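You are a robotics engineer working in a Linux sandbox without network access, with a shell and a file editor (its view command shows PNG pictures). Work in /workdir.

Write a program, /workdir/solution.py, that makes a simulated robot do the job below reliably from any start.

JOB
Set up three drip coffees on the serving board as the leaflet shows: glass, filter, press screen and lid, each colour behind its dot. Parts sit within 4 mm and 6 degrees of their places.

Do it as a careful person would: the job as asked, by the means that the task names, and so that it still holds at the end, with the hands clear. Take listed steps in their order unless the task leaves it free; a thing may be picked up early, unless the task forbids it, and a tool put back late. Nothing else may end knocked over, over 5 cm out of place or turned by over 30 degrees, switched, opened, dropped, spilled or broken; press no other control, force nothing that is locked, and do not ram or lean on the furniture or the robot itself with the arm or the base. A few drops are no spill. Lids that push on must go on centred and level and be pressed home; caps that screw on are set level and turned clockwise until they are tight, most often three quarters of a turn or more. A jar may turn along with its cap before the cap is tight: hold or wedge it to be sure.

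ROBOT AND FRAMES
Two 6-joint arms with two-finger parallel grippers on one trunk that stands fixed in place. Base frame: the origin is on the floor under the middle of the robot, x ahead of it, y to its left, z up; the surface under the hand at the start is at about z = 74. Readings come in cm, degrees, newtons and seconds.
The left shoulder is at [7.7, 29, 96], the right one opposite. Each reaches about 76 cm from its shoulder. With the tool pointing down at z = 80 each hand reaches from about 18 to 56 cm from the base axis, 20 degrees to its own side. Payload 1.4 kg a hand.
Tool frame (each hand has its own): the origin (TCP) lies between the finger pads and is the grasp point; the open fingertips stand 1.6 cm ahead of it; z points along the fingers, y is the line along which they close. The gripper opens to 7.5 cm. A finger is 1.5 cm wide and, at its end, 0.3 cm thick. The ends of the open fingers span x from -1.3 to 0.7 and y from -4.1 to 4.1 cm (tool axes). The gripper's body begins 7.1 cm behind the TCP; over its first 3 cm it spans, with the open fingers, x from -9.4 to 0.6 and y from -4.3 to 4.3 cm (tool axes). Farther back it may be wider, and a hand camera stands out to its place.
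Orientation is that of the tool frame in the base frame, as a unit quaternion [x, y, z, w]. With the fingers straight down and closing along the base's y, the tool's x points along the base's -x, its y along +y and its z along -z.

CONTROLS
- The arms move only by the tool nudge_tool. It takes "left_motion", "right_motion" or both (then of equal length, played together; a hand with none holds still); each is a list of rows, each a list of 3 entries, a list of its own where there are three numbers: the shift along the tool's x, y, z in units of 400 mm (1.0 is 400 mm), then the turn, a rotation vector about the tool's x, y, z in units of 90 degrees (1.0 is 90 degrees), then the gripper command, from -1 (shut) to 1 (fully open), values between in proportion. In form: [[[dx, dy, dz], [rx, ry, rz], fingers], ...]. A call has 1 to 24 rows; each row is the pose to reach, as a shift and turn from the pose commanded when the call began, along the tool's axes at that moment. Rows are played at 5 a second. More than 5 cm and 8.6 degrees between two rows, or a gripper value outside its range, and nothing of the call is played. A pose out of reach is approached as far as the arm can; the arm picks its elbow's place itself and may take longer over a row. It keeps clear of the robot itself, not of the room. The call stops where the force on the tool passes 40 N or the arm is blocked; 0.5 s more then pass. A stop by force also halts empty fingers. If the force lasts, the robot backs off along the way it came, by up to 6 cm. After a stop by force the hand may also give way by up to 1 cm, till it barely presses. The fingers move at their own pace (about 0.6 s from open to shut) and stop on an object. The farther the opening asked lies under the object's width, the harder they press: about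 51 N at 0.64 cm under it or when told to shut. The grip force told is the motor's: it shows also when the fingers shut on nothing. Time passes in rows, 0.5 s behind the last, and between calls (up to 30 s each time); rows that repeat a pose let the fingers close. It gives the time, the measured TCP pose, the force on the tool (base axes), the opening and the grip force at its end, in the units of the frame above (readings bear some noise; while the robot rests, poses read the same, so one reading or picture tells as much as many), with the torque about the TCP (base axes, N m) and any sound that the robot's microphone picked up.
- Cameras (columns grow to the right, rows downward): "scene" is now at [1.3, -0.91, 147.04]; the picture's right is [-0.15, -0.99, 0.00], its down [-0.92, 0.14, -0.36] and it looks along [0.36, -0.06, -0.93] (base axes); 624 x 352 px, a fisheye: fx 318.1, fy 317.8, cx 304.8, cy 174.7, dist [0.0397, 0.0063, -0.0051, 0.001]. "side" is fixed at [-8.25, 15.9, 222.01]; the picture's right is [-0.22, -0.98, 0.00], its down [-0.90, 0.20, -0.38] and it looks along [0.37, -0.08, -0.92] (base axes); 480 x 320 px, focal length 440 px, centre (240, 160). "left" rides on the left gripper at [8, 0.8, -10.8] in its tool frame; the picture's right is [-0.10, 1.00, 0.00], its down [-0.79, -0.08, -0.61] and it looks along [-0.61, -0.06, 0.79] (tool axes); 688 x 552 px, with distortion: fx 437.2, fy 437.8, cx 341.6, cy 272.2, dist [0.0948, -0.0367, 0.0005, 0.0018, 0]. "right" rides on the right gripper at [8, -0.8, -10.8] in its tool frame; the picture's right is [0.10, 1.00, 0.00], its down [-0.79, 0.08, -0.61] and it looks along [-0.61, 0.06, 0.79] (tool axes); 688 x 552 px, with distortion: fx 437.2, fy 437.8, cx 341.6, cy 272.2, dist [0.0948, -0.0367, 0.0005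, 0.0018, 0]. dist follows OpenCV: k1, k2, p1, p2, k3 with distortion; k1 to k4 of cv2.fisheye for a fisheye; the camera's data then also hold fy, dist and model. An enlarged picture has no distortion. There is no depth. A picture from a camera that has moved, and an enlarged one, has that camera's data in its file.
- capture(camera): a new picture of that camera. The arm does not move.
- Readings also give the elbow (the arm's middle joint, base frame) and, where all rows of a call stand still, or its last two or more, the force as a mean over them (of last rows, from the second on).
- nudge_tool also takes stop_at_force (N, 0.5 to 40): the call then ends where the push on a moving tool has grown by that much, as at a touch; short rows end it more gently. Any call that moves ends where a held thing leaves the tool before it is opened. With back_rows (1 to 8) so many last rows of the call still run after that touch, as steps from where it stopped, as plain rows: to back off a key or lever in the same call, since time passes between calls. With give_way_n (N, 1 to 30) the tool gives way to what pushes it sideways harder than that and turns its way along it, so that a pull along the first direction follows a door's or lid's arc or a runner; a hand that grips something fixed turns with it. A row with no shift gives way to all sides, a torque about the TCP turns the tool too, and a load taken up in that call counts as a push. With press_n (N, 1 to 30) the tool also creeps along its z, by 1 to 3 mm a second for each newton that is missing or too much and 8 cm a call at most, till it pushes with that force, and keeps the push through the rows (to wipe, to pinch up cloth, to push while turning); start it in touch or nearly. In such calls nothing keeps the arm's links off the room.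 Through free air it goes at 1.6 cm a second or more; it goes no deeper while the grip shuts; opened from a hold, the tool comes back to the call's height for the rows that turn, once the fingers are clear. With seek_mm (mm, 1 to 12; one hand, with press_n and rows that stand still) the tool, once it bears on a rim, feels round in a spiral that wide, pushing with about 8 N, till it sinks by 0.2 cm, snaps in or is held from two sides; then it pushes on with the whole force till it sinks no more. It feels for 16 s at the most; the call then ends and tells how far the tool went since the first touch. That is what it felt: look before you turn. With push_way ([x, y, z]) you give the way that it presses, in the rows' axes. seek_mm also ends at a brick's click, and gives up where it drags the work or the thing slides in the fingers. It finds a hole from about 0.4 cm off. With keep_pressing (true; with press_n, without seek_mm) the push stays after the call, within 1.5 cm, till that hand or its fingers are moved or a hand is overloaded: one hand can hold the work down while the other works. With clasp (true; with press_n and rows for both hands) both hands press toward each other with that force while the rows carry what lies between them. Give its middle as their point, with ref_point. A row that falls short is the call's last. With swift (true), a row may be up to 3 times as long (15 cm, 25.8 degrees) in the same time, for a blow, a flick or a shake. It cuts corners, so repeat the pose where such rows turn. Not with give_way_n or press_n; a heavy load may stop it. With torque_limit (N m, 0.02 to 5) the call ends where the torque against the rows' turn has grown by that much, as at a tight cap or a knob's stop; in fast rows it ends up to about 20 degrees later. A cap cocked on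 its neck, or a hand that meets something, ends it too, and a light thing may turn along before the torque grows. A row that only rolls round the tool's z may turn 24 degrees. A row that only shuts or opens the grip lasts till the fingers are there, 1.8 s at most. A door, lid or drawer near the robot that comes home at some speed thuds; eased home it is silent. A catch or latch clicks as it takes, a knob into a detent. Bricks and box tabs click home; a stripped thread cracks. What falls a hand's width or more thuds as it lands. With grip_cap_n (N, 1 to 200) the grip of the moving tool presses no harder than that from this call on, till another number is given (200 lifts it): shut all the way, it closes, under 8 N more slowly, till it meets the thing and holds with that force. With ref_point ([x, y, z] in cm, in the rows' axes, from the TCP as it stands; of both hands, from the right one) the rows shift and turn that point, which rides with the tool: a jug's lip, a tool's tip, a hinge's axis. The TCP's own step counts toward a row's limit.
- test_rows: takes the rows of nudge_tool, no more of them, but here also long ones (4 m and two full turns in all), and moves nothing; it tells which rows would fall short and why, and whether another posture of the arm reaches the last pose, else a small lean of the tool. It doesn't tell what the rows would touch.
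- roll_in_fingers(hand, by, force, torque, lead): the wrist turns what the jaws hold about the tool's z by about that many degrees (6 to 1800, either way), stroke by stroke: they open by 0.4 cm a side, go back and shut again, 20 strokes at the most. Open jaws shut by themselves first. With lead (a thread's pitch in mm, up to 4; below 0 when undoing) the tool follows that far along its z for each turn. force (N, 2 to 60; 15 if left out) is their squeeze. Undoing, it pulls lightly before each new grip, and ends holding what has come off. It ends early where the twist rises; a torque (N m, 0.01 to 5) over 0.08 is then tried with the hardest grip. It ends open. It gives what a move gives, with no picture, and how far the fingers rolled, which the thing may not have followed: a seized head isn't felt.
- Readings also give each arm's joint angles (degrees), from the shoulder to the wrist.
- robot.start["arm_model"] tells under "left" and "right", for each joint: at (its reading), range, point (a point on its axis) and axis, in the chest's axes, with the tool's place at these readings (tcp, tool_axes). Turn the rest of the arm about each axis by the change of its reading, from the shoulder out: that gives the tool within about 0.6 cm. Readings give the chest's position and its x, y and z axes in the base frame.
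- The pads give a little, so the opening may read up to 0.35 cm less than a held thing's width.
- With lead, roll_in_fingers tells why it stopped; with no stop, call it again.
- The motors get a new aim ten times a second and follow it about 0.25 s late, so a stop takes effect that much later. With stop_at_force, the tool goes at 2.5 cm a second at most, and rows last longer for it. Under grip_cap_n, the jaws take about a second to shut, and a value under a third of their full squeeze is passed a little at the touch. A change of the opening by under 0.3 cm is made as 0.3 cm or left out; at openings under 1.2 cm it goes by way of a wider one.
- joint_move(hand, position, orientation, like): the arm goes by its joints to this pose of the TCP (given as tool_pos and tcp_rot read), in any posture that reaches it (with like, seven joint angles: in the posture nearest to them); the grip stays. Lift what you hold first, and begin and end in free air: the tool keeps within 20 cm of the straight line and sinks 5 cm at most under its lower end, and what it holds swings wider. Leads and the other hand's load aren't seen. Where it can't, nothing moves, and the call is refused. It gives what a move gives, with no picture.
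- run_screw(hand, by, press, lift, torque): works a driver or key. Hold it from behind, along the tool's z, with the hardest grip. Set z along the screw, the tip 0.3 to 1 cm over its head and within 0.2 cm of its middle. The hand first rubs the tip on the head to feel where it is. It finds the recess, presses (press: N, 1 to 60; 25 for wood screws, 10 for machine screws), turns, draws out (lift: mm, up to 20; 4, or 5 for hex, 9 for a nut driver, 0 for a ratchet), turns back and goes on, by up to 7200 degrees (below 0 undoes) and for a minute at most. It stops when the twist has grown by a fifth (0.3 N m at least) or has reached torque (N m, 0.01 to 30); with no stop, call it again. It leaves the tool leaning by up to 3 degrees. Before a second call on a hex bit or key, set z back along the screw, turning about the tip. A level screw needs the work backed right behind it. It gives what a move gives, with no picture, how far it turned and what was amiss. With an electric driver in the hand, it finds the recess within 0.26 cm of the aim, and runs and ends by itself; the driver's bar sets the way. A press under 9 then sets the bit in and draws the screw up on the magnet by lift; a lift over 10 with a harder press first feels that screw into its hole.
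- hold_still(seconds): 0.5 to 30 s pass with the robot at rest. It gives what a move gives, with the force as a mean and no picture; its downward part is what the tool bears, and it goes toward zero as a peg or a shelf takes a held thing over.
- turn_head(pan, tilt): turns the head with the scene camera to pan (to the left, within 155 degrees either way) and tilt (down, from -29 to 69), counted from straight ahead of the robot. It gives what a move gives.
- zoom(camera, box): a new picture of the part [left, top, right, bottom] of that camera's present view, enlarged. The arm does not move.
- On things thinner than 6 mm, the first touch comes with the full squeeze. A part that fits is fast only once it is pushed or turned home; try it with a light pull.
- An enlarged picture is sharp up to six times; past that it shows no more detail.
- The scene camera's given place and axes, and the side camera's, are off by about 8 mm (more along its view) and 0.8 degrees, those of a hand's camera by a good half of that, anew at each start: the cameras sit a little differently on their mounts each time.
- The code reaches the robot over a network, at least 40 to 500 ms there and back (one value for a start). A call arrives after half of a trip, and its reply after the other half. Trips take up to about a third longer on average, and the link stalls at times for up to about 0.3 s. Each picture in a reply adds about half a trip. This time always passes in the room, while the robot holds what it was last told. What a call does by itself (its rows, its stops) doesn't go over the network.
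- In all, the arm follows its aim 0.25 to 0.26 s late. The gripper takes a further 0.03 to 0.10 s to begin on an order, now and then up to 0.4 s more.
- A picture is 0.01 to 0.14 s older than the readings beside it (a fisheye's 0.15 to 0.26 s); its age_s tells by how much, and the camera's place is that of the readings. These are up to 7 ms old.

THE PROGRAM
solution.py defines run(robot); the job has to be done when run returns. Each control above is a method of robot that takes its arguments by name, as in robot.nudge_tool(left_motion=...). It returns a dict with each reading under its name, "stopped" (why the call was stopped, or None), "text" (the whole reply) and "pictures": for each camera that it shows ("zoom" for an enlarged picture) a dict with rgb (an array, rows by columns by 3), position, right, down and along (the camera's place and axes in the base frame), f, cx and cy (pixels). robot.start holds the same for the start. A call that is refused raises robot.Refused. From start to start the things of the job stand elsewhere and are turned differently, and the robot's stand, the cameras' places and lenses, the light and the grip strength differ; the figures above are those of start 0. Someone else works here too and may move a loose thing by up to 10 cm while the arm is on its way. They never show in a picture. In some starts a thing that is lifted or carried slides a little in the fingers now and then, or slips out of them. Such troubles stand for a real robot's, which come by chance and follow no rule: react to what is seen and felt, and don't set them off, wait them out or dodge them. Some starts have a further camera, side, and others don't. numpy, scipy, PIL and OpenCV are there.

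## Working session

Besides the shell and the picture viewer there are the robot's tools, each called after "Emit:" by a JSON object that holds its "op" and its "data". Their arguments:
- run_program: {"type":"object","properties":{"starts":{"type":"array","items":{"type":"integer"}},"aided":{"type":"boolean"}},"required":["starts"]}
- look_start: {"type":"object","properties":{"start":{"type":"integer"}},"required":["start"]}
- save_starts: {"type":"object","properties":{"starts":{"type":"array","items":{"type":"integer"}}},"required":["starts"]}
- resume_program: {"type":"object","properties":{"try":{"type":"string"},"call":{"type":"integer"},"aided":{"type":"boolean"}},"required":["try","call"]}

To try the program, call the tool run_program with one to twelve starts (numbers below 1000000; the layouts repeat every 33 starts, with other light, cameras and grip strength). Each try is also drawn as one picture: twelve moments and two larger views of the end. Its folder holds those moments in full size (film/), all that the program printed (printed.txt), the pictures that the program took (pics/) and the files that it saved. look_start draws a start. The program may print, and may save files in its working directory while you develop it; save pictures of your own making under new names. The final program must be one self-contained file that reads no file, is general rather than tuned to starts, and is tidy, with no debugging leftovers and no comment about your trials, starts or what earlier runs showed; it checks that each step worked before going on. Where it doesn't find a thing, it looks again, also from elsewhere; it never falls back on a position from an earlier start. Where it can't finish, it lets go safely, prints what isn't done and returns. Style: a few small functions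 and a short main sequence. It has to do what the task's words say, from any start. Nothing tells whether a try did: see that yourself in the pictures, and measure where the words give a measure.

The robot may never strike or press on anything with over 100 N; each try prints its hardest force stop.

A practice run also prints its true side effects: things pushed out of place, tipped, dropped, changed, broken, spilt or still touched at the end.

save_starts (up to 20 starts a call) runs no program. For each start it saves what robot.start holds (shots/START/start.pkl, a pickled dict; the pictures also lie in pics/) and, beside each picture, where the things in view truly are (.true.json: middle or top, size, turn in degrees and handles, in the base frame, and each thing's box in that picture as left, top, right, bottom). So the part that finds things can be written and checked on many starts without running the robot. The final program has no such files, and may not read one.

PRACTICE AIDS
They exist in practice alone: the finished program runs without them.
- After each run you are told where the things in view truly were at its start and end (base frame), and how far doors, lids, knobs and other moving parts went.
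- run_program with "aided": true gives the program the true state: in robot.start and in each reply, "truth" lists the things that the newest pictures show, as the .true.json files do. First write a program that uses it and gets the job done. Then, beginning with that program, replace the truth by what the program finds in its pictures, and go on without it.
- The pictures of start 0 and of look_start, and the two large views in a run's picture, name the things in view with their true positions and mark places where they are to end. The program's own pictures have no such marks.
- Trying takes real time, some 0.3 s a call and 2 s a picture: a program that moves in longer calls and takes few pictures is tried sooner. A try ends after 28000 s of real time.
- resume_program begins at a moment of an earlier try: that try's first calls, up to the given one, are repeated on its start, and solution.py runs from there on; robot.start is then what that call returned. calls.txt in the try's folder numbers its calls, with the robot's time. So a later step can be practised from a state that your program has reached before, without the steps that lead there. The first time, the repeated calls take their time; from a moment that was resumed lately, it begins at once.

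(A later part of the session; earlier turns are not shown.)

```bash
cd /workdir; ls src; cat src/00*.py; cat src/30_survey.py src/40_arm.py
```

```text
10_shapes.py
20_vision.py
30_survey.py
40_arm.py
50_plan.py
60_hands.py
70_job.py


# ---------------------------------------------------------------- finding things on the table

UPRIGHT, LEANING, FALLEN = [3, 3, 0.02, 0.1, 0.1, 0.1], [3, 3, 0.1, 4, 4, 0.1], [3, 3, 0.05, 0.5, 0.5, 8]
LEAST_SHARE = {"board": 0.48, "filter": 0.42, "glass": 0.46, "lid": 0.55, "screen": 0.42}


def slide_to(view, thing, shift):
    """The motion along the table that moves a thing's picture by so many pixels."""
    ray = thing.place + view.pose[:3, :2] @ shift / view.scale(thing.place) - view.eye
    return pose_of(view.eye + ray * (thing.place[2] - view.eye[2]) / ray[2] - thing.place)


def board_guesses(view):
    """The likeliest place of the board at each of several distances."""
    for x in (40, 47, 54, 61):
        guesses = []
        for y, yaw in product(range(-18, 19, 9), range(-24, 25, 3)):
            board = Thing("board", pose_of((x, y, TABLE), turn(yaw * UP)))
            score, shift = view.best_shift(board.edges(view.eye)[::6], 5 * view.scale(board.place))
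            guesses.append((score, board.moved(slide_to(view, board, shift))))
        yield max(guesses, key=lambda guess: guess[0])[1]


def find_board(view, guesses, load, slack):
    """The board; load stands on it, in its frame, and slack scales its height and lean."""
    fits = []
    for board in guesses:
        match = locate(view, [board], [part.moved(board.pose) for part in load], 1.5, 3 * slack, 2 * slack,
                       spread=[3, 3, 3 * slack, 2 * slack, 2 * slack, 3])
        fits.append((match.share, board.moved(match.motion)))
    share, board = max(fits, key=lambda fit: fit[0])
    if share < LEAST_SHARE["board"]:
        raise Setback("the board is not found")
    return board


def dot_colours(view, board):
    colours = [view.colour_at(apply(board.pose, ring(0.5, BOARD_TOP, 0, (DOT_X, y))[:, :3])) for _, y in RECESSES]
    if sorted(colours) != sorted(HUES):
        raise Setback("the dots cannot be told apart")
    return colours


def shown_colour(view, part):
    """The colour of a filter's wall or of a lid's top."""
    toward = bearing(apply(inv(part.pose), view.eye))
    spots = (ring(2.7, 3.0, toward=toward, span=100) if part.kind == "filter"
             else ring(2.0, 1.17, toward=toward, span=200))
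    return view.colour_at(apply(part.pose, spots[:, :3]))


def shows_knob(view, part):
    return view.is_grey(apply(part.pose, ring(0.3, part.size[1])[:, :3]))


def shows_milk(view, glass):
    """Whether a fallen glass is cream at its foot, and brighter there than toward its mouth."""
    (red, green, blue), empty = (view.tone(apply(glass.pose, ring(1.5, z)[:, :3])) for z in (1.4, 5.0))
    return red > 1.12 * empty[0] and green > 0.8 * red and 0.55 * red < blue < 0.93 * red


def seen_at(view, part, others):
    """The part as the head sees it in or near its seat, or None."""
    upright = locate(view, [part], others, 0.6, 0.0, 0.0, spread=[0.5, 0.5, 0.01, 0.05, 0.05, 0.05])
    leaning = locate(view, [part], others, 1.2, 0.0, 6.0, spread=[0.5, 0.5, 0.15, 5.0, 5.0, 0.2])
    match = leaning if leaning.merit > upright.merit + 0.05 else upright
    seen = part.moved(match.motion)
    if part.kind in KNOBBED and not shows_knob(view, seen):
        return None
    fits = match.share > (0.56 if part.kind == "lid" else 0.38)
    return seen if fits and (not part.colour or shown_colour(view, seen) == part.colour) else None


def resting(kind, spot, ground, lean, heading):
    """A part with its middle over a spot, leaning toward a heading."""
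    part = Thing(kind, pose_of(axes=turn(heading * UP) @ turn((0, lean, 0))), fallen=lean > 65)
    return part.moved(pose_of(np.r_[spot[:2] - part.middle[:2], ground - part.span[0]]))


def tipped_glasses(view, axis, others):
    """A glass that lies with its foot in the recess at this axis and its wall on the edge, if there is one."""
    glass = resting("glass", np.array([1.85, 0]), GRIPS["glass"].seat, 70, 0)
    ways = [glass.moved(axis @ pose_of(axes=turn(heading * UP))) for heading in range(0, 360, 10)]
    fits = [(best_match(view, [way], others, [np.eye(4)], FALLEN, (5, 3, 2, 1.5)), way)
            for way in ways if shows_milk(view, way)]
    return [way.moved(match.motion) for match, way in sorted(fits, key=lambda fit: -fit[0].merit)[:1]
            if match.share > 0.3]


def resting_places(kind, board, fallen):
    """A grid of places with the ways in which a part may rest there: upright, on the board's edge or fallen."""
    spots = [np.array([x, y, TABLE]) for x, y in product(range(24, 84, 6), range(-66, 67, 6))]
    spots += [apply(board.pose, (x, y, BOARD_TOP)) for x, y in product((-4, 3), range(-15, 16, 5))]
    if fallen:
        return [[resting(kind, spot, spot[2], *way) for way in product(SHAPES[kind].leans, range(0, 360, 10))]
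                for spot in spots if spot[0] < LEAFLET_CLEAR + 4]
    places = [[resting(kind, spot, spot[2], 0, 0)] for spot in spots]
    for out in np.array([(1, 0, 0), (-1, 0, 0), (0, 1, 0), (0, -1, 0)]) if kind in KNOBBED else []:
        along, heading = np.cross(UP, out), bearing(board.pose[:3, :3] @ out)
        for far in steps(abs(along[:2]) @ BOARD_HALF, 5):
            spot = apply(board.pose, out * (abs(out[:2]) @ BOARD_HALF + 2) + along * far)
            places.append([resting(kind, spot, TABLE, lean, heading) for lean in (32, 44, 56)])
    return places


def rough_places(view, places):
    """For each place the few ways of resting whose outline finds edges near by, moved onto them."""
    for ways in places:
        overlays = [(*view.best_shift(view.outline([part])[::2], 3.8 * view.scale(part.place)), part) for part in ways]
        for score, shift, part in sorted(overlays, key=lambda overlay: -overlay[0])[:3]:
            if score > 0.25:
                yield part.moved(slide_to(view, part, shift))


def candidates(view, places, known):
    """Parts that may rest near these places, with how well each fits."""
    for part in rough_places(view, places):
        _, shift = view.best_shift(view.outline([part], known)[::2], 1.2 * view.scale(part.place))
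        starts = [slide_to(view, part, shift + nudge) for nudge in ((0, 0), (0, 3), (0, -3))]
        spread = FALLEN if part.fallen else LEANING if part.lean > 15 else UPRIGHT
        match = best_match(view, [part], known, starts, spread, (3, 2, 1.5, 1.5))
        part = part.moved(match.motion)
        share = match.share if spread is UPRIGHT else view.even_share(view.outline([part], known))
        if share > (0.35 if part.fallen else LEAST_SHARE[part.kind]):
            part.colour = shown_colour(view, part) if part.kind in COLOURED else ""
            steel = part.kind != "screen" or view.is_grey(apply(part.pose, ring(1.5, 0.3)[:, :3]))
            knob = part.kind != "lid" or part.fallen or shows_knob(view, part)
            milk = part.kind != "glass" or not part.fallen or shows_milk(view, part)
            if steel and knob and milk and view.shows(part.edges(view.eye)[:, :3]).mean() > 0.7:
                yield share, part, view


def stands_free(part, things, margin):
    """Whether a part keeps a margin from the things; a raised or leaning part has to rest on the board."""
    def keeps_off(thing):
        if thing.kind != "board":
            return norm((thing.middle - part.middle)[:2]) - thing.size[0] > part.size[0] + margin
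        past_edge = (abs(apply(inv(thing.pose), part.middle)[:2]) - BOARD_HALF).max()
        if part.span[0] > TABLE + BOARD_TOP / 2:
            return past_edge < 0
        return 0.8 < past_edge < 3.6 if part.lean > 15 and not part.fallen else past_edge > part.size[0] + margin

    return all(map(keeps_off, things))


def find_parts(views, wanted, known, fallen=False):
    """Those of the wanted (kind, colour) pairs that the views show beside the known things, the board first."""
    wanted, found = list(wanted), []
    for kind in [kind for kind in LEAST_SHARE if kind in dict(wanted)]:
        places, options = resting_places(kind, known[0], fallen), []
        spots = [ways[0].middle for ways in places]
        off_centre = [abs(view.pixels(spots) / view.free.shape[::-1] - 0.5).max(1) for view in views]
        for k, view in enumerate(views):
            best_shown = (np.argmin(off_centre, 0) == k) & (off_centre[k] < 0.5)
            options += candidates(view, compress(places, best_shown), known)
        for _, part, view in sorted(options, key=lambda option: -option[0]):
            if ((kind, part.colour) in wanted and stands_free(part, known + found, -1.2)
                    and len(view.outline([part], known + found)) > 0.5 * len(view.outline([part]))):
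                wanted.remove((kind, part.colour))
                found.append(part)
    return found


class Head:
    def __init__(self, robot):
        self.robot, self.mount, self.pan, self.scene = robot, np.eye(4), None, None

    def views(self, pan, aims, half):
        """Enlarged views round the aims, reaching half pixels of the plain picture to each side."""
        if pan != self.pan:
            self.robot.turn_head(pan=pan, tilt=58)
            self.pan, self.scene = pan, self.robot.capture(camera="scene")["pictures"]["scene"]
        scene = self.scene
        middles = View(scene, camera_pose(scene) @ self.mount).pixels(aims)
        views = []
        for x, y in np.clip(middles, half, np.subtract(scene["rgb"].shape[1::-1], half)).tolist():
            picture = self.robot.zoom(camera="scene", box=[x - half, y - half, x + half, y + half])["pictures"]["zoom"]
            views.append(View(picture, camera_pose(picture) @ self.mount))
        return views

    def level(self, views, board):
        """Correct the camera's pose so that the board lies flat on the table; gives the board."""
        fix = about(views[0].eye, turn(np.degrees(np.cross(board.pose[:3, 2], UP))))
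        fix = pose_of(UP * (TABLE - apply(fix, board.place)[2])) @ fix
        self.mount = self.mount @ inv(views[0].pose) @ fix @ views[0].pose
        for view in views:
            view.pose = fix @ view.pose
        return board.moved(fix)


# ---------------------------------------------------------------- an arm with its camera

STRAIGHT, FULL_STRETCH, FULL_BEND, WRIST = 51.6, 51.35, 98, (-4.4, 0, -16.67)


def tool_axes(heading, tilt):
    """Fingers pointing down, then tilted forward along a heading; they close level."""
    return Rotation.from_euler("ZY", [heading, 180 - tilt], degrees=True).as_matrix()


def between(start, goal, share):
    return about(start[:3, 3], turn(share * spin_of(goal @ inv(start))), share * (goal - start)[:3, 3]) @ start


def apart(a, b):
    """Distance and angle between two poses."""
    return norm((a - b)[:3, 3]), norm(spin_of(inv(a) @ b))


def steps_along(corners, pace, swing):
    """Poses on the straight lines through the corners, at most pace cm and swing degrees apart."""
    poses = []
    for start, goal in zip(corners, corners[1:]):
        count = int(max(np.divide(apart(start, goal), (pace, swing))) + 0.99)
        poses += [between(start, goal, (k + 1) / count) for k in range(count)]
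    return poses or corners[-1:]


def shifted(pose, shift):
    return pose_of(shift) @ pose


class Arm:
    """Poses are where the tool truly is: the motors' reading plus the error that the camera saw."""

    def __init__(self, robot, name):
        self.robot, self.name = robot, name
        self.side = 1 if name == "left" else -1
        self.shoulder = np.array([6.0, 30.0 * self.side, 96.0])
        self.rest = pose_of((22, 48 * self.side, 98), tool_axes(40 * self.side, 10))
        self.ready = pose_of((44, 22 * self.side, 94), tool_axes(-12 * self.side, 27))
        self.error = np.eye(4)
        self.opening = 7.5
        self.held = self.source = None
        self.note(robot.start)
        self.mount = self.given_mount = None

    def note(self, reply):
        axes = Rotation.from_quat(reply[self.name + "_tcp_rot"]).as_matrix()
        self.reading = pose_of(reply[self.name + "_tool_pos"], axes)
        self.gap = reply[self.name + "_finger_gap"]

    @property
    def pose(self):
        return about(self.reading[:3, 3], self.error[:3, :3], self.error[:3, 3]) @ self.reading

    def correct(self, motion):
        """Take in that fixed things appeared moved by this motion, if the arm can be that far off."""
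        true = inv(motion) @ self.pose
        distance, angle = apart(true, self.reading)
        likely = distance < 4.2 and angle < 14
        if likely:
            self.error = pose_of((true - self.reading)[:3, 3], true[:3, :3] @ self.reading[:3, :3].T)
        return likely

    def look(self):
        picture = self.robot.capture(camera=self.name)["pictures"][self.name]
        self.reading = camera_pose(picture) @ inv(self.given_mount)
        view = View(picture, self.pose @ self.mount)
        for outline in finger_outlines(self.gap):
            corners = np.vstack([outline, outline[0] - 2 * UP, outline[-1] + (-4, 0, -4)])
            hull = cv2.convexHull(view.pixels(apply(self.pose, corners)).astype(np.int32))
            cv2.fillPoly(view.free, [hull], 0)
            cv2.polylines(view.free, [hull], True, 0, 9)
        view.free[int(view.pixels(apply(self.pose, (0.7, 0, -6.0)))[1]):] = 0
        return view

    def calibrate(self):
        """Find how the camera sits on the gripper from the outline of the open fingers."""
        self.set_fingers(7.5)
        picture = self.robot.capture(camera=self.name)["pictures"][self.name]
        self.mount = self.given_mount = inv(self.reading) @ camera_pose(picture)
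        view, fingers = View(picture, self.mount), Thing("fingers", np.eye(4))
        match = locate(view, [fingers], reach=1.6, depth=1.2, lean=0, spread=[0.7] * 6)
        if match.share > 0.35:
            self.mount = inv(match.motion) @ self.mount

    def as_read(self, pose):
        return pose_of(pose[:3, 3] - self.error[:3, 3], self.error[:3, :3].T @ pose[:3, :3])

    def posture(self, pose):
        """Distance from the shoulder to the wrist's first joint, and how far that joint is bent down."""
        pose = self.as_read(pose)
        wrist = apply(pose, WRIST)
        out = unit((wrist - self.shoulder) * (1, 1, 0))
        along = unit(out * (pose[:3, 2] @ out) + UP * pose[2, 2])
        span = wrist - 7.38 * along - self.shoulder - 2 * out
        forearm = bearing((span @ out, span[2])) - np.degrees(np.arccos(min(norm(span) / STRAIGHT, 1)))
        return norm(span), forearm - bearing((along @ out, along[2]))

    def within_reach(self, pose):
        """The pose, drawn in as far as the arm's length asks and tilted out as far as the wrist's range asks."""
        for _ in range(4):
            too_far, too_bent = np.maximum(np.subtract(self.posture(pose), (FULL_STRETCH, FULL_BEND)), 0)
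            inward = unit((self.shoulder - pose[:3, 3]) * (1, 1, 0))
            pose = about(pose[:3, 3], turn(0.3 * too_bent * np.cross(UP, inward)), too_far * inward) @ pose
        return pose

    def rows(self, poses):
        moves = [inv(self.reading) @ self.as_read(self.within_reach(pose)) for pose in poses]
        return {self.name + "_motion": [[(move[:3, 3] / 40).tolist(), (spin_of(move) / 90).tolist(),
                                         self.opening / 3.75 - 1] for move in moves]}

    def reaches(self, first, second):
        return "fall short" not in self.robot.test_rows(**self.rows([self.ready, first, self.ready, second]))["text"]

    def eased(self, poses):
        """Steps through the poses that grow finer at the end and near full stretch, where the elbow would whip."""
        slack = np.log([STRAIGHT - min(self.posture(pose)[0], FULL_STRETCH) for pose in poses])
        counts = 1 + (abs(np.diff(slack)) / 0.6).astype(int)
        poses = [between(start, goal, k / count) for start, goal, count in zip(poses, poses[1:], counts)
                 for k in range(count)] + poses[-1:]
        return poses[1:-1] + [between(poses[-2], poses[-1], 0.7), poses[-1]]

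    def move(self, *goals, pace=4.0):
        """Go along straight lines through the goals, at pace cm a row."""
        poses = self.eased([self.pose] + steps_along([self.pose, *goals], pace, 7))
        for first in range(0, len(poses), 24):
            part = poses[first:first + 24]
            reply = self.robot.nudge_tool(**self.rows(part))
            self.note(reply)
            short, _ = apart(self.pose, self.within_reach(part[-1]))
            if reply["stopped"] or short > (0.9 if first + 24 < len(poses) else 3.0):
                raise Setback(f"the {self.name} arm did not get there ({reply['stopped'] or 'out of reach'})")

    def settle(self, goal, tolerance):
        """Make up for what the joints' friction leaves undone; the height counts half.

        Where something holds the tool back, the push that has built up is taken off again.
        """
        asked = self.pose
        for _ in range(6):
            if norm((goal - self.pose)[:3, 3] * (1, 1, 0.5)) < tolerance:
                break
            asked = asked @ inv(self.pose) @ self.within_reach(goal)
            self.move(goal, pace=0.6)
            if apart(asked, self.pose)[0] > 1.0:
                self.move(self.pose @ inv(asked) @ self.pose, pace=0.6)
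                break

    def set_fingers(self, opening, **options):
        self.opening = opening
        self.note(self.robot.nudge_tool(**self.rows([self.pose] * 5), **options))cat: 'src/00*.py': No such file or directory
```

```bash
cd /workdir; cat src/50_plan.py src/60_hands.py
```

```text
# ---------------------------------------------------------------- planning

# Heights of the grasp over the part's foot, the gap read there, the openings with and without room to spare,
# the foot's height over the foot of what bears the part, and how far the part dips into that.
Grip = namedtuple("Grip", "height highest width wide narrow seat dip")
GRIPS = {"glass": Grip(5.0, 6.5, 5.5, 7.5, 7.5, 1.2, 1.0),
         "filter": Grip(2.9, 5.2, 5.4, 7.5, 7.5, 6.9, 0.6),
         "screen": Grip(2.85, 2.9, 1.3, 4.5, 2.1, COFFEE, 3.4),
         "lid": Grip(2.5, 2.8, 1.4, 4.5, 3.6, 5.2, 0.6)}
# For a fallen part: the height of the grasp, the gap read there, and a lean from which it drops onto its foot.
FALLEN_GRIPS = {"glass": (3.6, 5.25, 20), "filter": (4.2, 5.4, 35), "screen": (0.35, 4.6, 45), "lid": (0.7, 5.8, 60)}
PAD, CAMERA = np.array([-0.15, 0.0, 0.9]), np.array([8.7, 0.0, -11.7])
CAMERA_CLEAR = 2.2
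Plan = namedtuple("Plan", "cost arm part grasp goal release")


def grip_of(part):
    grip, (height, width, _) = GRIPS[part.kind], FALLEN_GRIPS[part.kind]
    return grip._replace(height=height, width=width, wide=7.5, narrow=7.5) if part.fallen else grip


def hand_balls(opening):
    """The gripper, its camera and the wrist as rows of centre and radius, in the tool frame."""
    balls = [(*point, 0.2) for outline in finger_outlines(opening) for point in outline]
    balls += [(x, y, z, 1.2) for x in (-8.5, -4.5, -0.4) for y in (-5, -2.5, 0, 2.5, 5) for z in (-8, -11)]
    return np.array(balls + [(*CAMERA, 2.6), (4.5, 0, -12.0, 2.2), (-4.4, 0, -15, 4.5), (-4.4, 0, -21, 4.5)])


def clearance(balls, pose, obstacles):
    """The least room between the balls, carried to a pose, and the things that stand about."""
    points, room = apply(pose, balls[:, :3]), np.inf
    for thing in obstacles:
        local = apply(inv(thing.pose), points)
        if thing.kind == "board":
            aside, over = (abs(local[:, :2]) - BOARD_HALF).max(1), local[:, 2] - BOARD_TOP
        else:
            radii, heights = np.transpose(SHAPES[thing.kind].hull)
            widest = np.interp(local[:, 2] - balls[:, 3] - 0.5, heights, np.maximum.accumulate(radii[::-1])[::-1])
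            aside = np.hypot(*local[:, :2].T) - widest
            over = np.maximum(local[:, 2] - heights[-1], TABLE - thing.place[2] - local[:, 2])
        room = min(room, (np.hypot(np.maximum(aside, 0), np.maximum(over, 0)) - balls[:, 3]).min())
    return room


def strain(arm, pose, lift, balls, obstacles):
    """What speaks against a tool pose: little room, and little reach left to lift."""
    stretch, bend = arm.posture(shifted(pose, lift * UP))
    if stretch > FULL_STRETCH or bend > FULL_BEND or apply(pose, CAMERA)[2] < TABLE + CAMERA_CLEAR - 0.2:
        return np.inf
    room = clearance(balls, pose, obstacles)
    return 4 * max(2.5 - room, 0) ** 2 + 1.5 * max(stretch - 48.5, 0) ** 2 if room > 0.3 else np.inf


def best_hold(arm, part, height, tilt, lift, obstacles):
    """Cost and tool pose of the best way to have the pads round a standing part."""
    middle, lean = apply(part.pose, height * UP), turn(lean_between(np.eye(4), part.pose))
    radial, balls, best = bearing(middle - arm.shoulder), hand_balls(GRIPS[part.kind].narrow), (np.inf, None)
    for swing in sorted(steps(84, 12), key=abs):
        if abs(swing) / 12 > best[0]:
            break
        axes = lean @ tool_axes(radial + swing, tilt)
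        pose = pose_of(middle - axes @ PAD, axes)
        best = min(best, (abs(swing) / 12 + strain(arm, pose, lift, balls, obstacles), pose), key=lambda hold: hold[0])
    return best


def beside(place, things):
    """The things other than the parts stacked at a place."""
    return [thing for thing in things if thing.kind == "board" or norm((thing.place - place)[:2]) > 2]


def plans_for(arm, part, goal, things):
    """The ways in which an arm can bring a part to a goal, holding it at one tilt to its axis.

    Over the board the tilt stays small enough for the hand camera to see the seat.
    """
    grip, others = GRIPS[part.kind], beside(part.place, things)
    for tilt in range(15, 43 if goal[2, 3] > TABLE + 0.5 else 67, 3):
        camera_drop = (tool_axes(0, tilt) @ (PAD - CAMERA))[2]
        height = max(grip.height, camera_drop + CAMERA_CLEAR)
        if height > grip.highest:
            return
        taking, grasp = best_hold(arm, part, height, tilt, 0.5, others)
        if grasp is not None:
            giving, release = best_hold(arm, replace(part, pose=goal), height, tilt, grip.dip + 1.5,
                                        beside(goal[:3, 3], others))
            if release is not None:
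                yield Plan(taking + giving + ((tilt - 27) / 8) ** 2, arm, part, grasp, goal, release)


def holds_at(arm, point, orientations, obstacles):
    """Costs and tool poses with the open pads round a point, for the orientations that the wrist can take."""
    for axes in orientations:
        pose = pose_of(point - axes @ PAD, axes)
        out = unit((apply(pose, WRIST) - arm.shoulder) * (1, 1, 0))
        untwisted = axes[:, 1] @ np.cross(UP, out)
        cost = 3 * (1 - untwisted) + strain(arm, pose, 1.5, hand_balls(7.5), obstacles)
        if untwisted > -0.25 and axes[:, 2] @ out > -0.35 and cost < np.inf:
            yield cost, pose


def rightings(arm, part, spot, obstacles):
    """The ways to swing a fallen part onto its foot at a spot or, at a cost, to lay it there the better way round."""
    (height, _, safe_lean), top, out = FALLEN_GRIPS[part.kind], part.pose[:3, 2], unit((spot - arm.shoulder)[:2])
    tilts = range(-40, 51, 10)
    across = [turn(roll * top) @ tool_axes(bearing(top) + flip, tilt)
              for roll, flip, tilt in product((0, 15, -15), (0, 180), tilts)]
    level = [tool_axes(bearing(out) + swing, tilt) for swing, tilt in product(steps(90, 30), tilts)]
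    for (taking, grasp), (giving, release) in product(holds_at(arm, apply(part.pose, height * UP), across, obstacles),
                                                      holds_at(arm, spot + 3 * UP, level, obstacles)):
        goal = part.moved(release @ inv(grasp))
        drop = (TABLE + 0.1 - goal.span[0]) * UP
        turned = abs(goal.lean - SHAPES[part.kind].leans[0]) < 6 and goal.pose[:2, 2] @ out < 0.15
        if goal.lean < safe_lean or turned:
            slant = 3 * abs(grasp[2, 1]) + 12 * max(-grasp[2, 0] - 0.55, 0)
            cost = taking + giving + slant + (20 if turned else goal.lean / 5)
            yield Plan(cost, arm, part, grasp, shifted(goal.pose, drop), shifted(release, drop))


def drawn_in(arm, pose):
    """The pose, drawn toward the shoulder till it is well in front of the leaflet."""
    out = (pose[:3, 3] - arm.shoulder) * (1, 1, 0)
    return shifted(pose, -out * max(pose[0, 3] - LEAFLET_CLEAR, 0) / max(out[0], 1))


def route(arm, goal, obstacles, lowest=0.0):
    """Waypoints to a goal, or over it, that keep off the shoulder and the leaflet and clear the obstacles."""
    balls, start = hand_balls(max(arm.gap, arm.opening)), arm.pose
    if arm.held:
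        rim = ring(arm.held.size[0] - 0.2, -0.6)[::8, :3]
        balls = np.vstack([balls, np.c_[apply(arm.held.pose, rim), np.full(len(rim), 0.2)]])
    corners = [start, drawn_in(arm, start), drawn_in(arm, goal), goal]
    if apart(start, goal)[1] > 100:
        middle = (corners[1] + corners[2])[:3, 3] / 2
        corners.insert(2, pose_of(middle, tool_axes(bearing(middle - arm.shoulder), 15)))
    nearest = min(33, *(norm((pose[:3, 3] - arm.shoulder)[:2]) for pose in (start, goal)))
    path, heights = [], []
    for pose in [start] + steps_along(corners, 2.5, 6):
        out = (pose[:3, 3] - arm.shoulder) * (1, 1, 0)
        path.append(shifted(pose, unit(out) * max(nearest - norm(out), 0) - pose[2, 3] * UP))
        height = max(pose[2, 3], lowest)
        while height < 104 and clearance(balls, arm.within_reach(shifted(path[-1], height * UP)), obstacles) < 2.2:
            height += 0.7
        heights.append(height)
    index = np.arange(len(path))
    slopes = 2.0 * np.maximum(abs(index[:, None] - index) - 1, 0)
    return [shifted(pose, height * UP) for pose, height in zip(path, (heights - slopes).max(1))]


# ---------------------------------------------------------------- taking and placing

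SQUEEZE, PLAY = 22, 0.35


def backward(pose):
    return unit(pose[:3, 0] * (1, 1, 0))


def misfit(part, seat):
    """How far a part is beside its seat, how far over it, and by how much it leans."""
    offset = apply(inv(seat), part.place)
    return norm(offset[:2]), offset[2], norm(lean_between(part.pose, seat))


def is_seated(part, seat):
    """Whether a part has sunk into its seat, whose walls then keep it within 0.25 cm of the middle."""
    aside, over, lean = misfit(part, seat)
    return aside < 0.8 and -0.8 < over < min(GRIPS[part.kind].dip - 0.27, 0.7) and lean < 4.5


def sight(arm, view, things, others, reach):
    """Find things of known place in a view, and correct the arm's pose by them."""
    others = [thing for thing in others if thing not in things] + ([arm.held.moved(arm.pose)] if arm.held else [])
    match = locate(view, things, others, reach, min(reach, 2.0), min(2 * reach, 6.0))
    if match.share < (0.3 if things[0].fallen else 0.35) or not arm.correct(match.motion):
        raise Setback(f"the {things[0].kind} is not where it was")
    view.pose = inv(match.motion) @ view.pose


def holds(arm):
    return arm.held is not None and abs(arm.gap - grip_of(arm.held).width) < 0.6


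def watch_hold(arm, others=(), doubts=(0.1, 1.0, 3.0)):
    """Take a picture and measure in it how the held part lies in the fingers.

    The search widens by the doubts, in cm, and a wider one has to fit clearly better.
    """
    if not holds(arm):
        raise Setback(f"the {arm.held.kind} is not in the fingers")
    view = arm.look()
    pose, view.pose = view.pose, arm.mount
    others, match = [thing.moved(inv(arm.pose)) for thing in others], Match(np.eye(4), 0.0, 0.0)
    for doubt in doubts:
        if match.share < 0.52:
            wider = locate(view, [arm.held], others, doubt, 0.6 * doubt, 6 * doubt,
                           spread=[doubt / 2, 0.1, doubt / 2, 1.5, 6 * doubt, 1.5])
            match = wider if wider.merit > match.merit + 0.05 else match
    if match.share > 0.33:
        arm.held = arm.held.moved(match.motion)
    elif not others:
        raise Setback(f"the {arm.held.kind} cannot be made out in the fingers")
    view.pose = pose
    return view


def rise(arm, height):
    arm.move(shifted(arm.pose, height * UP), pace=1.5)


def short_of(part, grasp, distance):
    """The grasp, drawn back along the part's axis, or straight up if the part has fallen."""
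    return shifted(grasp, distance * (UP if part.fallen else part.pose[:3, 2]))


def look_over(arm, part, grasp, things):
    """Bring the open fingers over a part, on the way to its grasp, and take a picture."""
    grip = grip_of(part)
    room = clearance(hand_balls(grip.wide), grasp, [thing for thing in things if thing is not part])
    arm.opening = grip.wide if room > 1 else grip.narrow
    hover = short_of(part, grasp, part.span[1] + 4.3 - grasp[2, 3])
    arm.move(*route(arm, shifted(hover, 3 * backward(grasp)), things))
    return arm.look()


def examine(arm, part, grasp, things):
    """Measure from close by which way, and how far, a part leans that does not stand upright."""
    view, others = look_over(arm, part, grasp, things), [thing for thing in things if thing is not part]
    guesses = [part.moved(about(part.middle, turn(swing * UP))) for swing in steps(75 * part.fallen, 15)]
    match, guess = max(((locate(view, [guess], others, 2.5, 1.5, 8.0), guess) for guess in guesses),
                       key=lambda fit: fit[0].merit)
    if match.share > 0.35:
        seen = guess.moved(match.motion)
        lean = part.lean if part.fallen else seen.lean
        part.pose = resting(part.kind, part.middle, part.span[0], lean, bearing(seen.pose[:3, 2])).pose


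def take(arm, part, grasp, things):
    """Grasp a part, on the table or on a stack, and lift it."""
    usual_error, view = arm.error, look_over(arm, part, grasp, things)
    column = [thing for thing in things[::-1] if thing not in beside(part.place, things)]
    sight(arm, view, column, things, 3.5)
    if part.colour and shown_colour(view, part) != part.colour:
        raise Setback(f"the {part.kind} has another colour")
    above = max(part.span[1] + 1.8, arm.pose[2, 3] - 1) - grasp[2, 3]
    arm.move(short_of(part, grasp, above), short_of(part, grasp, 1.2), pace=1.5)
    sight(arm, arm.look(), column, things, 0.6)
    arm.settle(grasp, 0.18)
    if apart(arm.pose, grasp)[0] > 0.6:
        raise Setback(f"the fingers did not get round the {part.kind}")
    arm.set_fingers(0, grip_cap_n=SQUEEZE)
    _, _, axis, foot = (inv(arm.pose) @ part.pose)[:3].T
    arm.held = replace(part, pose=pose_of(foot * (1, 0, 1), turn((0, bearing(axis[[2, 0]]), 0))))
    arm.source = part.pose, grasp, arm.error
    if not holds(arm):
        raise Setback(f"the fingers missed the {part.kind}")
    rise(arm, max(3, GRIPS[part.kind].dip + 1))
    arm.error = usual_error


def carrying_pose(arm, release, seat, height):
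    """The tool pose, near the planned one, that has the held part square over its seat."""
    part = arm.held.moved(release)
    return about(part.place, turn(lean_between(part.pose, seat)), seat[:3, 3] + height * UP - part.place) @ release


def lower_into(arm, seat, release, base, things):
    """Line the held part up with its seat by the things of base, lower it, and tell if it got there."""
    dip, reach = GRIPS[arm.held.kind].dip, 3.5
    for _ in range(5):
        sight(arm, watch_hold(arm), base, things, reach)
        goal, reach = carrying_pose(arm, release, seat, dip + 1.0), 0.6
        distance, angle = apart(arm.pose, goal)
        if distance < 0.4 and angle < 2:
            break
        arm.move(goal, pace=1.5)
    else:
        raise Setback(f"the {arm.held.kind} cannot be lined up")
    arm.settle(carrying_pose(arm, release, seat, dip + 0.3), 0.13)
    arm.move(carrying_pose(arm, release, seat, 0.08), pace=0.6)
    sight(arm, watch_hold(arm, base, (0.1, 1.0)), base, things, 0.3)
    part = arm.held.moved(arm.pose)
    if is_seated(part, shifted(seat, 0.15 * UP)) and misfit(part, seat)[0] < PLAY:
        arm.settle(carrying_pose(arm, release, seat, 0.08), 0.1)
    return is_seated(arm.held.moved(arm.pose), seat)


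def let_go(arm):
    """Open the fingers and draw them clear; gives the part as it was left."""
    part, arm.held = arm.held.moved(arm.pose), None
    arm.set_fingers(grip_of(part).narrow)
    rise(arm, 4.5)
    return part


def put(arm, seat, release, base, things):
    """Set the held part into its seat; gives the part as the hand camera then sees it."""
    hover = GRIPS[arm.held.kind].dip + 3.5
    arm.move(*route(arm, shifted(carrying_pose(arm, release, seat, hover), 2 * backward(release)), things))
    for _ in range(3):
        if lower_into(arm, seat, release, base, things):
            break
        rise(arm, hover - 1)
    else:
        raise Setback(f"the {arm.held.kind} does not go into its place")
    part = let_go(arm)
    arm.move(shifted(arm.pose, 4 * backward(arm.pose)), pace=1.5)
    view = arm.look()
    sight(arm, view, base, things + [part], 1.0)
    return part.moved(locate(view, [part], things, 0.6, 0.5, 3.0).motion)


def set_down(arm, place, release, things):
    """Leave the held part at a place that asks for no lining up."""
    rise(arm, 4)
    arm.move(*route(arm, carrying_pose(arm, release, place, 4), things))
    arm.move(*[carrying_pose(arm, release, place, height) for height in (2, 0.1)], pace=0.8)
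    return let_go(arm)


def put_back(arm, things):
    """Return the held part to where it was taken from."""
    with suppress(Setback):
        watch_hold(arm, things)
    usual_error, (place, grasp, arm.error) = arm.error, arm.source
    set_down(arm, place, grasp, things)
    arm.error = usual_error
```

```bash
cd /workdir; cat src/70_job.py; cat dev/debug.py; cat dev/drop3.py; cat tmp/ed.py
```

```text
# ---------------------------------------------------------------- the job

ROUNDS, EASY = 30, 13
OFF_AXIS = {"glass": 0.38, "filter": 0.33, "screen": 0.42, "lid": 0.38}
RELAY_SPOTS = [pose_of((34, y, TABLE)) for y in (0, 7, -7, 14, -14)]


def toward(start, goal, limit):
    """An upright pose like start, shifted along the table toward the goal by limit cm at most."""
    way = (goal - start)[:3, 3] * (1, 1, 0)
    return shifted(start, unit(way) * min(norm(way), limit))


class Bench:
    """What is known of the table: the board, the stack in each recess, and the loose parts."""

    def __init__(self, robot):
        self.head = Head(robot)
        self.arms = [Arm(robot, "left"), Arm(robot, "right")]
        self.board, self.colours, self.stacks, self.loose = None, [], [[], [], []], []
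        self.misses, self.chance = 0, np.random.default_rng(0)

    @property
    def placed(self):
        return [part for stack in self.stacks for part in stack]

    @property
    def things(self):
        return [self.board] + self.placed + self.loose if self.board else []

    def wanted(self):
        return [(kind, colour if kind in COLOURED else "")
                for colour, stack in zip(self.colours, self.stacks) for kind in ORDER[len(stack):]]

    def open_stations(self, kind):
        return [station for station, stack in enumerate(self.stacks) if len(stack) == ORDER.index(kind)]

    def axis(self, station):
        return self.board.pose @ pose_of((*RECESSES[station], 0))

    def next_part(self, station):
        """The part that goes on a stack, as near the recess's axis as what bears it allows."""
        stack, axis = self.stacks[station], self.axis(station)
        kind = ORDER[len(stack)]
        under = toward(stack[:2][-1].pose, axis, 0.12) if stack else axis
        return Thing(kind, shifted(under, GRIPS[kind].seat * UP), self.colours[station] if kind in COLOURED else "")

    def park(self, arms):
        for arm in arms:
            if apart(arm.pose, arm.rest)[0] > 5:
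                arm.move(*route(arm, arm.rest, self.things, lowest=94))

    def make_way(self, worker):
        self.park([arm for arm in self.arms if arm is not worker])

    def clear_hands(self):
        """Put back what is held, and draw both hands off the table."""
        for arm in self.arms:
            if holds(arm):
                put_back(arm, self.things)
            elif arm.opening == 0:
                arm.held = None
                arm.set_fingers(min(arm.gap + 1.0, 7.5))
        self.park(self.arms)
        for arm in self.arms:
            if arm.mount is None:
                arm.calibrate()

    def read_board(self, views):
        guesses = board_guesses(views[0])
        if self.board is None:
            board = self.head.level(views, find_board(views[0], guesses, [], 1.0))
            self.colours = dot_colours(views[0], board)
        else:
            load = [part.moved(inv(self.board.pose)) for part in self.placed]
            board = find_board(views[0], [self.board, *guesses], load, 0.02)
            self.stacks = [[part.moved(board.pose @ inv(self.board.pose)) for part in stack] for stack in self.stacks]
        self.board = board

    def read_stack(self, view, station):
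        """Take a station's stack to be what the head sees; gives its top part if that is out of place."""
        stack = self.stacks[station]
        around = [thing for thing in [self.board] + self.placed if thing not in stack]
        while len(stack) < len(ORDER):
            stack.append(self.next_part(station))
        glass, cup, screen, lid = seen = [seen_at(view, part, around + stack[:k]) for k, part in enumerate(stack)]
        del stack[4 if lid else 3 if cup and screen else 2 if cup else 1 if glass else 0:]
        if not stack:
            return tipped_glasses(view, self.axis(station), around)
        top, seat = seen[len(stack) - 1], stack.pop().pose
        if not is_seated(top, seat) or misfit(top, self.axis(station))[0] > OFF_AXIS[top.kind]:
            return [top]
        stack.append(replace(top, pose=toward(seat, top.pose, 1.0)))
        return []

    def survey(self):
        views = self.head.views((0, 14, -14)[self.misses // 2 % 3], [(50, y, 76) for y in (0, 38, -38)], 105)
        self.read_board(views)
        self.loose = [part for station in range(3) for part in self.read_stack(views[0], station)]
        self.loose += find_parts(views, self.missing(), self.things)
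        if self.misses:
            self.loose += find_parts(views, self.missing(), self.things, fallen=True)

    def missing(self):
        wanted = self.wanted()
        for part in self.loose:
            wanted.remove((part.kind, part.colour))
        return wanted

    def plans(self, part, goal):
        return [plan for arm in self.arms for plan in plans_for(arm, part, goal, self.things)]

    def relays(self, part, goal):
        """Costs and plans that bring a part to a free spot from which it is easy to place, or stand it up there."""
        others = [thing for thing in self.things if thing is not part]
        for spot in RELAY_SPOTS:
            resting = Thing(part.kind, spot)
            if not stands_free(resting, others, 2.0):
                continue
            onward = min([plan.cost for plan in self.plans(resting, goal)], default=np.inf)
            plans = (self.plans(part, spot) if not part.fallen else
                     [plan for arm in self.arms for plan in rightings(arm, part, resting.place, others)])
            if onward < EASY or part.fallen:
                yield from ((plan.cost + min(onward, EASY) + 3, plan, None) for plan in plans)

    def options(self, kind):
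        """Plans with their stations: easy ones first, then hard ones and those by way of a relay spot.

        Far stations come before near ones. After misses chance has a say, so that other plans get a turn.
        """
        def ranked(options):
            return [option[1:] for option in sorted(options, key=lambda option: option[0]
                                                    + self.chance.uniform(0, 2 * max(self.misses - 1, 0)))]

        jobs = [(part, self.next_part(station).pose, station)
                for station in self.open_stations(kind)
                for part in self.loose if part.kind == kind and part.colour in ("", self.colours[station])]
        direct = [(plan.cost - 1.3 * abs(goal[1, 3] - 50 * np.sign(part.place[1] - self.board.place[1])), plan, station)
                  for part, goal, station in jobs if not part.fallen for plan in self.plans(part, goal)]
        yield from ranked(option for option in direct if option[1].cost < EASY)
        yield from ranked([(plan.cost, plan, station) for _, plan, station in direct if plan.cost >= EASY]
                          + [option for part, goal, _ in jobs for option in self.relays(part, goal)])

    def search(self, arm, kind):
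        """Look for parts of a kind anew with a hand camera, from where it sees along the board's far side."""
        self.make_way(arm)
        lookout = pose_of(self.board.place + (4, 19 * arm.side, 22), tool_axes(0, 22) @ turn(75 * arm.side * UP))
        arm.opening = 7.5
        arm.move(*route(arm, arm.within_reach(lookout), self.things))
        view = arm.look()
        sight(arm, view, self.placed + [self.board], self.loose, 3.5)
        doubted = [part for part in self.loose if part.kind == kind]
        self.loose = [part for part in self.loose if part not in doubted]
        self.loose += find_parts([view], [want for want in self.missing() if want[0] == kind], self.things)
        for part in doubted:
            if (kind, part.colour) in self.missing() and stands_free(part, self.loose, -1.2):
                self.loose.append(part)

    def choose(self, kind):
        """A plan that an arm can play; where there is none, or after misses, the hands look round first."""
        for looker in [self.arms[self.misses % 2] if self.misses > 2 else None] + self.arms[::-1]:
            if looker:
                self.search(looker, kind)
            for plan, station in islice(self.options(kind), 40):
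                self.make_way(plan.arm)
                if plan.arm.reaches(plan.grasp, plan.release):
                    return plan, station
        raise Setback(f"no {kind} is found within reach")

    def work(self):
        """Bring the parts of the first kind that is wanted to their places, or one to a relay spot."""
        kind = ORDER[min(len(stack) for stack in self.stacks)]
        while self.open_stations(kind):
            plan, station = self.choose(kind)
            if plan.part.lean > 15:
                examine(plan.arm, plan.part, plan.grasp, self.things)
                plan, station = self.choose(kind)
            take(plan.arm, plan.part, plan.grasp, self.things)
            self.loose.remove(plan.part)
            if station is None:
                self.loose.append(set_down(plan.arm, plan.goal, plan.release, self.things))
                self.misses += 1
                return
            part = put(plan.arm, plan.goal, plan.release, self.stacks[station][:2][::-1] + [self.board], self.things)
            if not is_seated(part, plan.goal):
                raise Setback(f"the {kind} does not look seated")
            self.stacks[station].append(replace(part, pose=plan.goal))
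            self.misses = 0


def run(robot):
    bench = Bench(robot)
    for _ in range(ROUNDS):
        try:
            bench.clear_hands()
            bench.survey()
            if not bench.wanted():
                return
            bench.work()
        except (Setback, robot.Refused) as setback:
            print(f"Looking again: {setback}.")
            bench.misses += 1
            if bench.misses > 6:
                break
    with suppress(Setback, robot.Refused):
        bench.clear_hands()
    print("Not done:", ", ".join(f"{colour} {kind}".strip() for kind, colour in bench.wanted()) or "all of it")


# ======== development wrapper
import pickle,traceback,time,sys
np.set_printoptions(precision=2,suppress=True,linewidth=200)
LOG=[];FITS=[];OUT=[];PICS=[];ARMS=[]
def say(*a): OUT.append(' '.join(str(x) for x in a))
def rv(m): return Rotation.from_matrix(m[:3,:3]).as_rotvec(degrees=True)
class Proxy:
    def __init__(s,r): s.r=r;s.start=r.start;s.Refused=r.Refused;s.n=0
    def __getattr__(s,name):
        def f(**k):
            r=getattr(s.r,name)(**k);s.n+=1
            e={a:b for a,b in r.items() if a not in('pictures','arm_model')};e.update(n=s.n,name=name,args=k);LOG.append(e)
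            for c,p in r.get('pictures',{}).items():
                p['id']=len(PICS);p['call']=s.n;PICS.append(dict(p,rgb=cv2.imencode('.jpg',p['rgb'],[1,97,cv2.IMWRITE_JPEG_SAMPLING_FACTOR,cv2.IMWRITE_JPEG_SAMPLING_FACTOR_444])[1]))
            if name=='nudge_tool':
                h='left' if 'left_motion' in k else 'right'
                say(f"{s.n:3d} t{r['t']:.0f} {h[0]} rows {len(k[h+'_motion'])}",np.array(r[h+'_tool_pos']),'F',np.array(r[h+'_ft_force']),'gap',r[h+'_finger_gap'],r[h+'_finger_force'],r['stopped'] or '','SHORT' if 'out of reach' in r['text'] else '',r.get('sound') or r.get('sounds') or '')
            return r
        return f
_locate=locate
def locate(view,things,others=(),*a,**k):
    m=_locate(view,things,others,*a,**k)
    who=sys._getframe(1).f_code.co_name
    FITS.append(dict(pic=view.picture['id'],pose=view.pose.copy(),free=np.packbits(view.free),things=[(t.kind,t.pose,t.colour,t.fallen) for t in things],others=[(t.kind,t.pose,t.colour,t.fallen) for t in others],a=a,k=k,match=tuple(m),who=who))
    say(f"      fit{len(FITS)-1} {who} {things[0].kind} share {m.share:.2f} m {m.merit:.2f}",apply(m.motion,things[0].place)-things[0].place,rv(m.motion).round(1))
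    return m
_correct=Arm.correct
def correct(self,motion):
    ok=_correct(self,motion);say('        err',self.error[:3,3],rv(self.error).round(1),'' if ok else 'REJECTED');return ok
Arm.correct=correct
SIGHTS=[]
_sight=sight
def sight(arm,view,things,others,reach):
    _sight(arm,view,things,others,reach)
    SIGHTS.append(dict(call=view.picture['call'],fit=len(FITS)-1,arm=arm.name,pose=arm.pose,who=sys._getframe(1).f_code.co_name,reach=reach,things=[(t.kind,t.pose,t.colour,t.fallen) for t in things],held=arm.held and (arm.held.kind,arm.pose@arm.held.pose,arm.held.colour)))
_take=take
def take(arm,part,grasp,*a):
    say('TAKE',arm.name,part.kind,part.colour,part.place,'FALLEN %.0f to %.0f'%(part.lean,bearing(part.pose[:3,2])) if part.fallen else '','tilt %.0f'%np.degrees(np.arccos(-grasp[2,2])),'head %.0f'%bearing(grasp[:3,2]));return _take(arm,part,grasp,*a)
_put=put
def put(arm,seat,release,*a):
    say('PUT',seat[:3,3],'head %.0f'%bearing(release[:3,2]));p=_put(arm,seat,release,*a)
    if p is not None: say('  placed',apply(inv(seat),p.place),lean_between(seat,p.pose).round(1))
    return p
_sd=set_down
def set_down(arm,place,release,*a):
    say('SETDOWN',place[:3,3],'lean %.0f'%Thing('glass',place).lean,'tilt %.0f'%np.degrees(np.arccos(-release[2,2])),'head %.0f'%bearing(release[:3,2]),'y %.0f'%bearing(release[:3,1]));return _sd(arm,place,release,*a)
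_lower=lower_into
def lower_into(arm,seat,*a):
    ok=_lower(arm,seat,*a);p=arm.held.moved(arm.pose);say('  at release',apply(inv(seat),p.place),lean_between(seat,p.pose).round(1),'' if ok else 'NOT SEATED');return ok
_survey=Bench.survey
def survey(self):
    _survey(self);say('SURVEY',self.board.place,[len(x) for x in self.stacks],[apply(inv(self.axis(i)),x[-1].place)[:2] for i,x in enumerate(self.stacks) if x],'missing',self.missing(),'off-table',[(p.kind,p.place,round(misfit(p,np.eye(4))[2])) for p in self.loose if p.place[2]>74.5 or misfit(p,np.eye(4))[2]>3])
Bench.survey=survey
_print=print
def print(*a): say('PRINT',*a);_print(*a)
_run=run
def run(robot):
    t0=time.process_time();P=Proxy(robot)
    try: _run(P)
    except Exception: say(traceback.format_exc());_print(traceback.format_exc()[-400:])
    _print('calls',P.n,'pics',len(PICS),'cpu %.0f'%(time.process_time()-t0))
    pickle.dump(dict(log=LOG,fits=FITS,pics=PICS,sights=SIGHTS),open('log.pkl','wb'));open('out.txt','w').write('\n'.join(OUT)+'\n')
_examine=examine
def examine(arm,part,*a):
    b=(part.lean,bearing(part.pose[:3,2]));_examine(arm,part,*a);say('EXAMINE',part.kind,'%.0f to %.0f ->'%b,'%.0f to %.0f'%(part.lean,bearing(part.pose[:3,2])))
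_settle=Arm.settle
def settle(self,goal,tol):
    n=len(LOG);_settle(self,goal,tol)
    if len(LOG)>n: say('        settle',sys._getframe(1).f_code.co_name,len(LOG)-n,(goal-self.pose)[:3,3],'EASED' if np.linalg.norm(np.array(LOG[-1]['args'][self.name+'_motion'][-1][0])*40)>0.95 and len(LOG)-n>1 else '')
Arm.settle=settle

# ---- practice: let go of glasses and filters on the way, recover, and stop before the screens
_put2=put;DROPS=[];RNG=None;ROUNDS=60;DROP_SEED=2;SET=[]
class Enough(Exception): pass
def put(arm,seat,release,base,things):
    global RNG
    if RNG is None: RNG=np.random.default_rng(int(abs(arm.robot.start['left_tool_pos'][0])*1000)+DROP_SEED)
    if DROPS.count(arm.held.kind)<3:
        hover=GRIPS[arm.held.kind].dip+3.5
        poses=arm.eased([arm.pose]+steps_along([arm.pose,*route(arm,shifted(carrying_pose(arm,release,seat,hover),2*backward(release)),things)],4,7))
        k=int(RNG.integers(min(3,len(poses)-1),min(len(poses),23)));rows=arm.rows(poses[:k+2]);R=rows[arm.name+'_motion']
        for r in R[k-1:]: r[2]=1.0
        arm.note(arm.robot.nudge_tool(**rows));DROPS.append(arm.held.kind);say('PRINT DROP',arm.held.kind,k,len(poses),arm.pose[:3,3])
        arm.held=None;arm.opening=7.5
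        raise Setback('D'+DROPS[-1][0])
    return _put2(arm,seat,release,base,things)
_work=Bench.work
def work(self):
    if min(map(len,self.stacks))>=2: raise Enough()
    _work(self)
Bench.work=work
_rb=Bench.read_board
def read_board(self,views):
    _rb(self,views);tr=[e.get('truth') for e in LOG[-3:]]
    SET.append(dict(pics=[v.picture['id'] for v in views],poses=[v.pose.copy() for v in views],board=self.board.pose.copy(),truth=tr,call=LOG[-1]['n']))
    odd={(t['name'].split()[-1],*t['centre']) for x in tr for t in x or [] if t['name'].split()[-1] in('glass','filter') and t['centre'][2] not in(77.8,79.0,76.9,85.0)}
    say('TRUTH',odd);pickle.dump(SET,open('set.pkl','wb'))
Bench.read_board=read_board
def print(*a): say('PRINT',*a)
_run3=_run
def _run(robot):
    try: _run3(robot);_print('GAVE UP',DROPS)
    except Enough: _print('recovered',len(DROPS))
def sub(p,a,b):
    p='/workdir/src/'+p;s=open(p).read();assert s.count(a)==1,(p,a,s.count(a));open(p,'w').write(s.replace(a,b))
def block(p,a,b,new):
    p='/workdir/src/'+p;s=open(p).read();i=s.index(a);j=s.index(b,i) if b else len(s);open(p,'w').write(s[:i]+new+s[j:])
```

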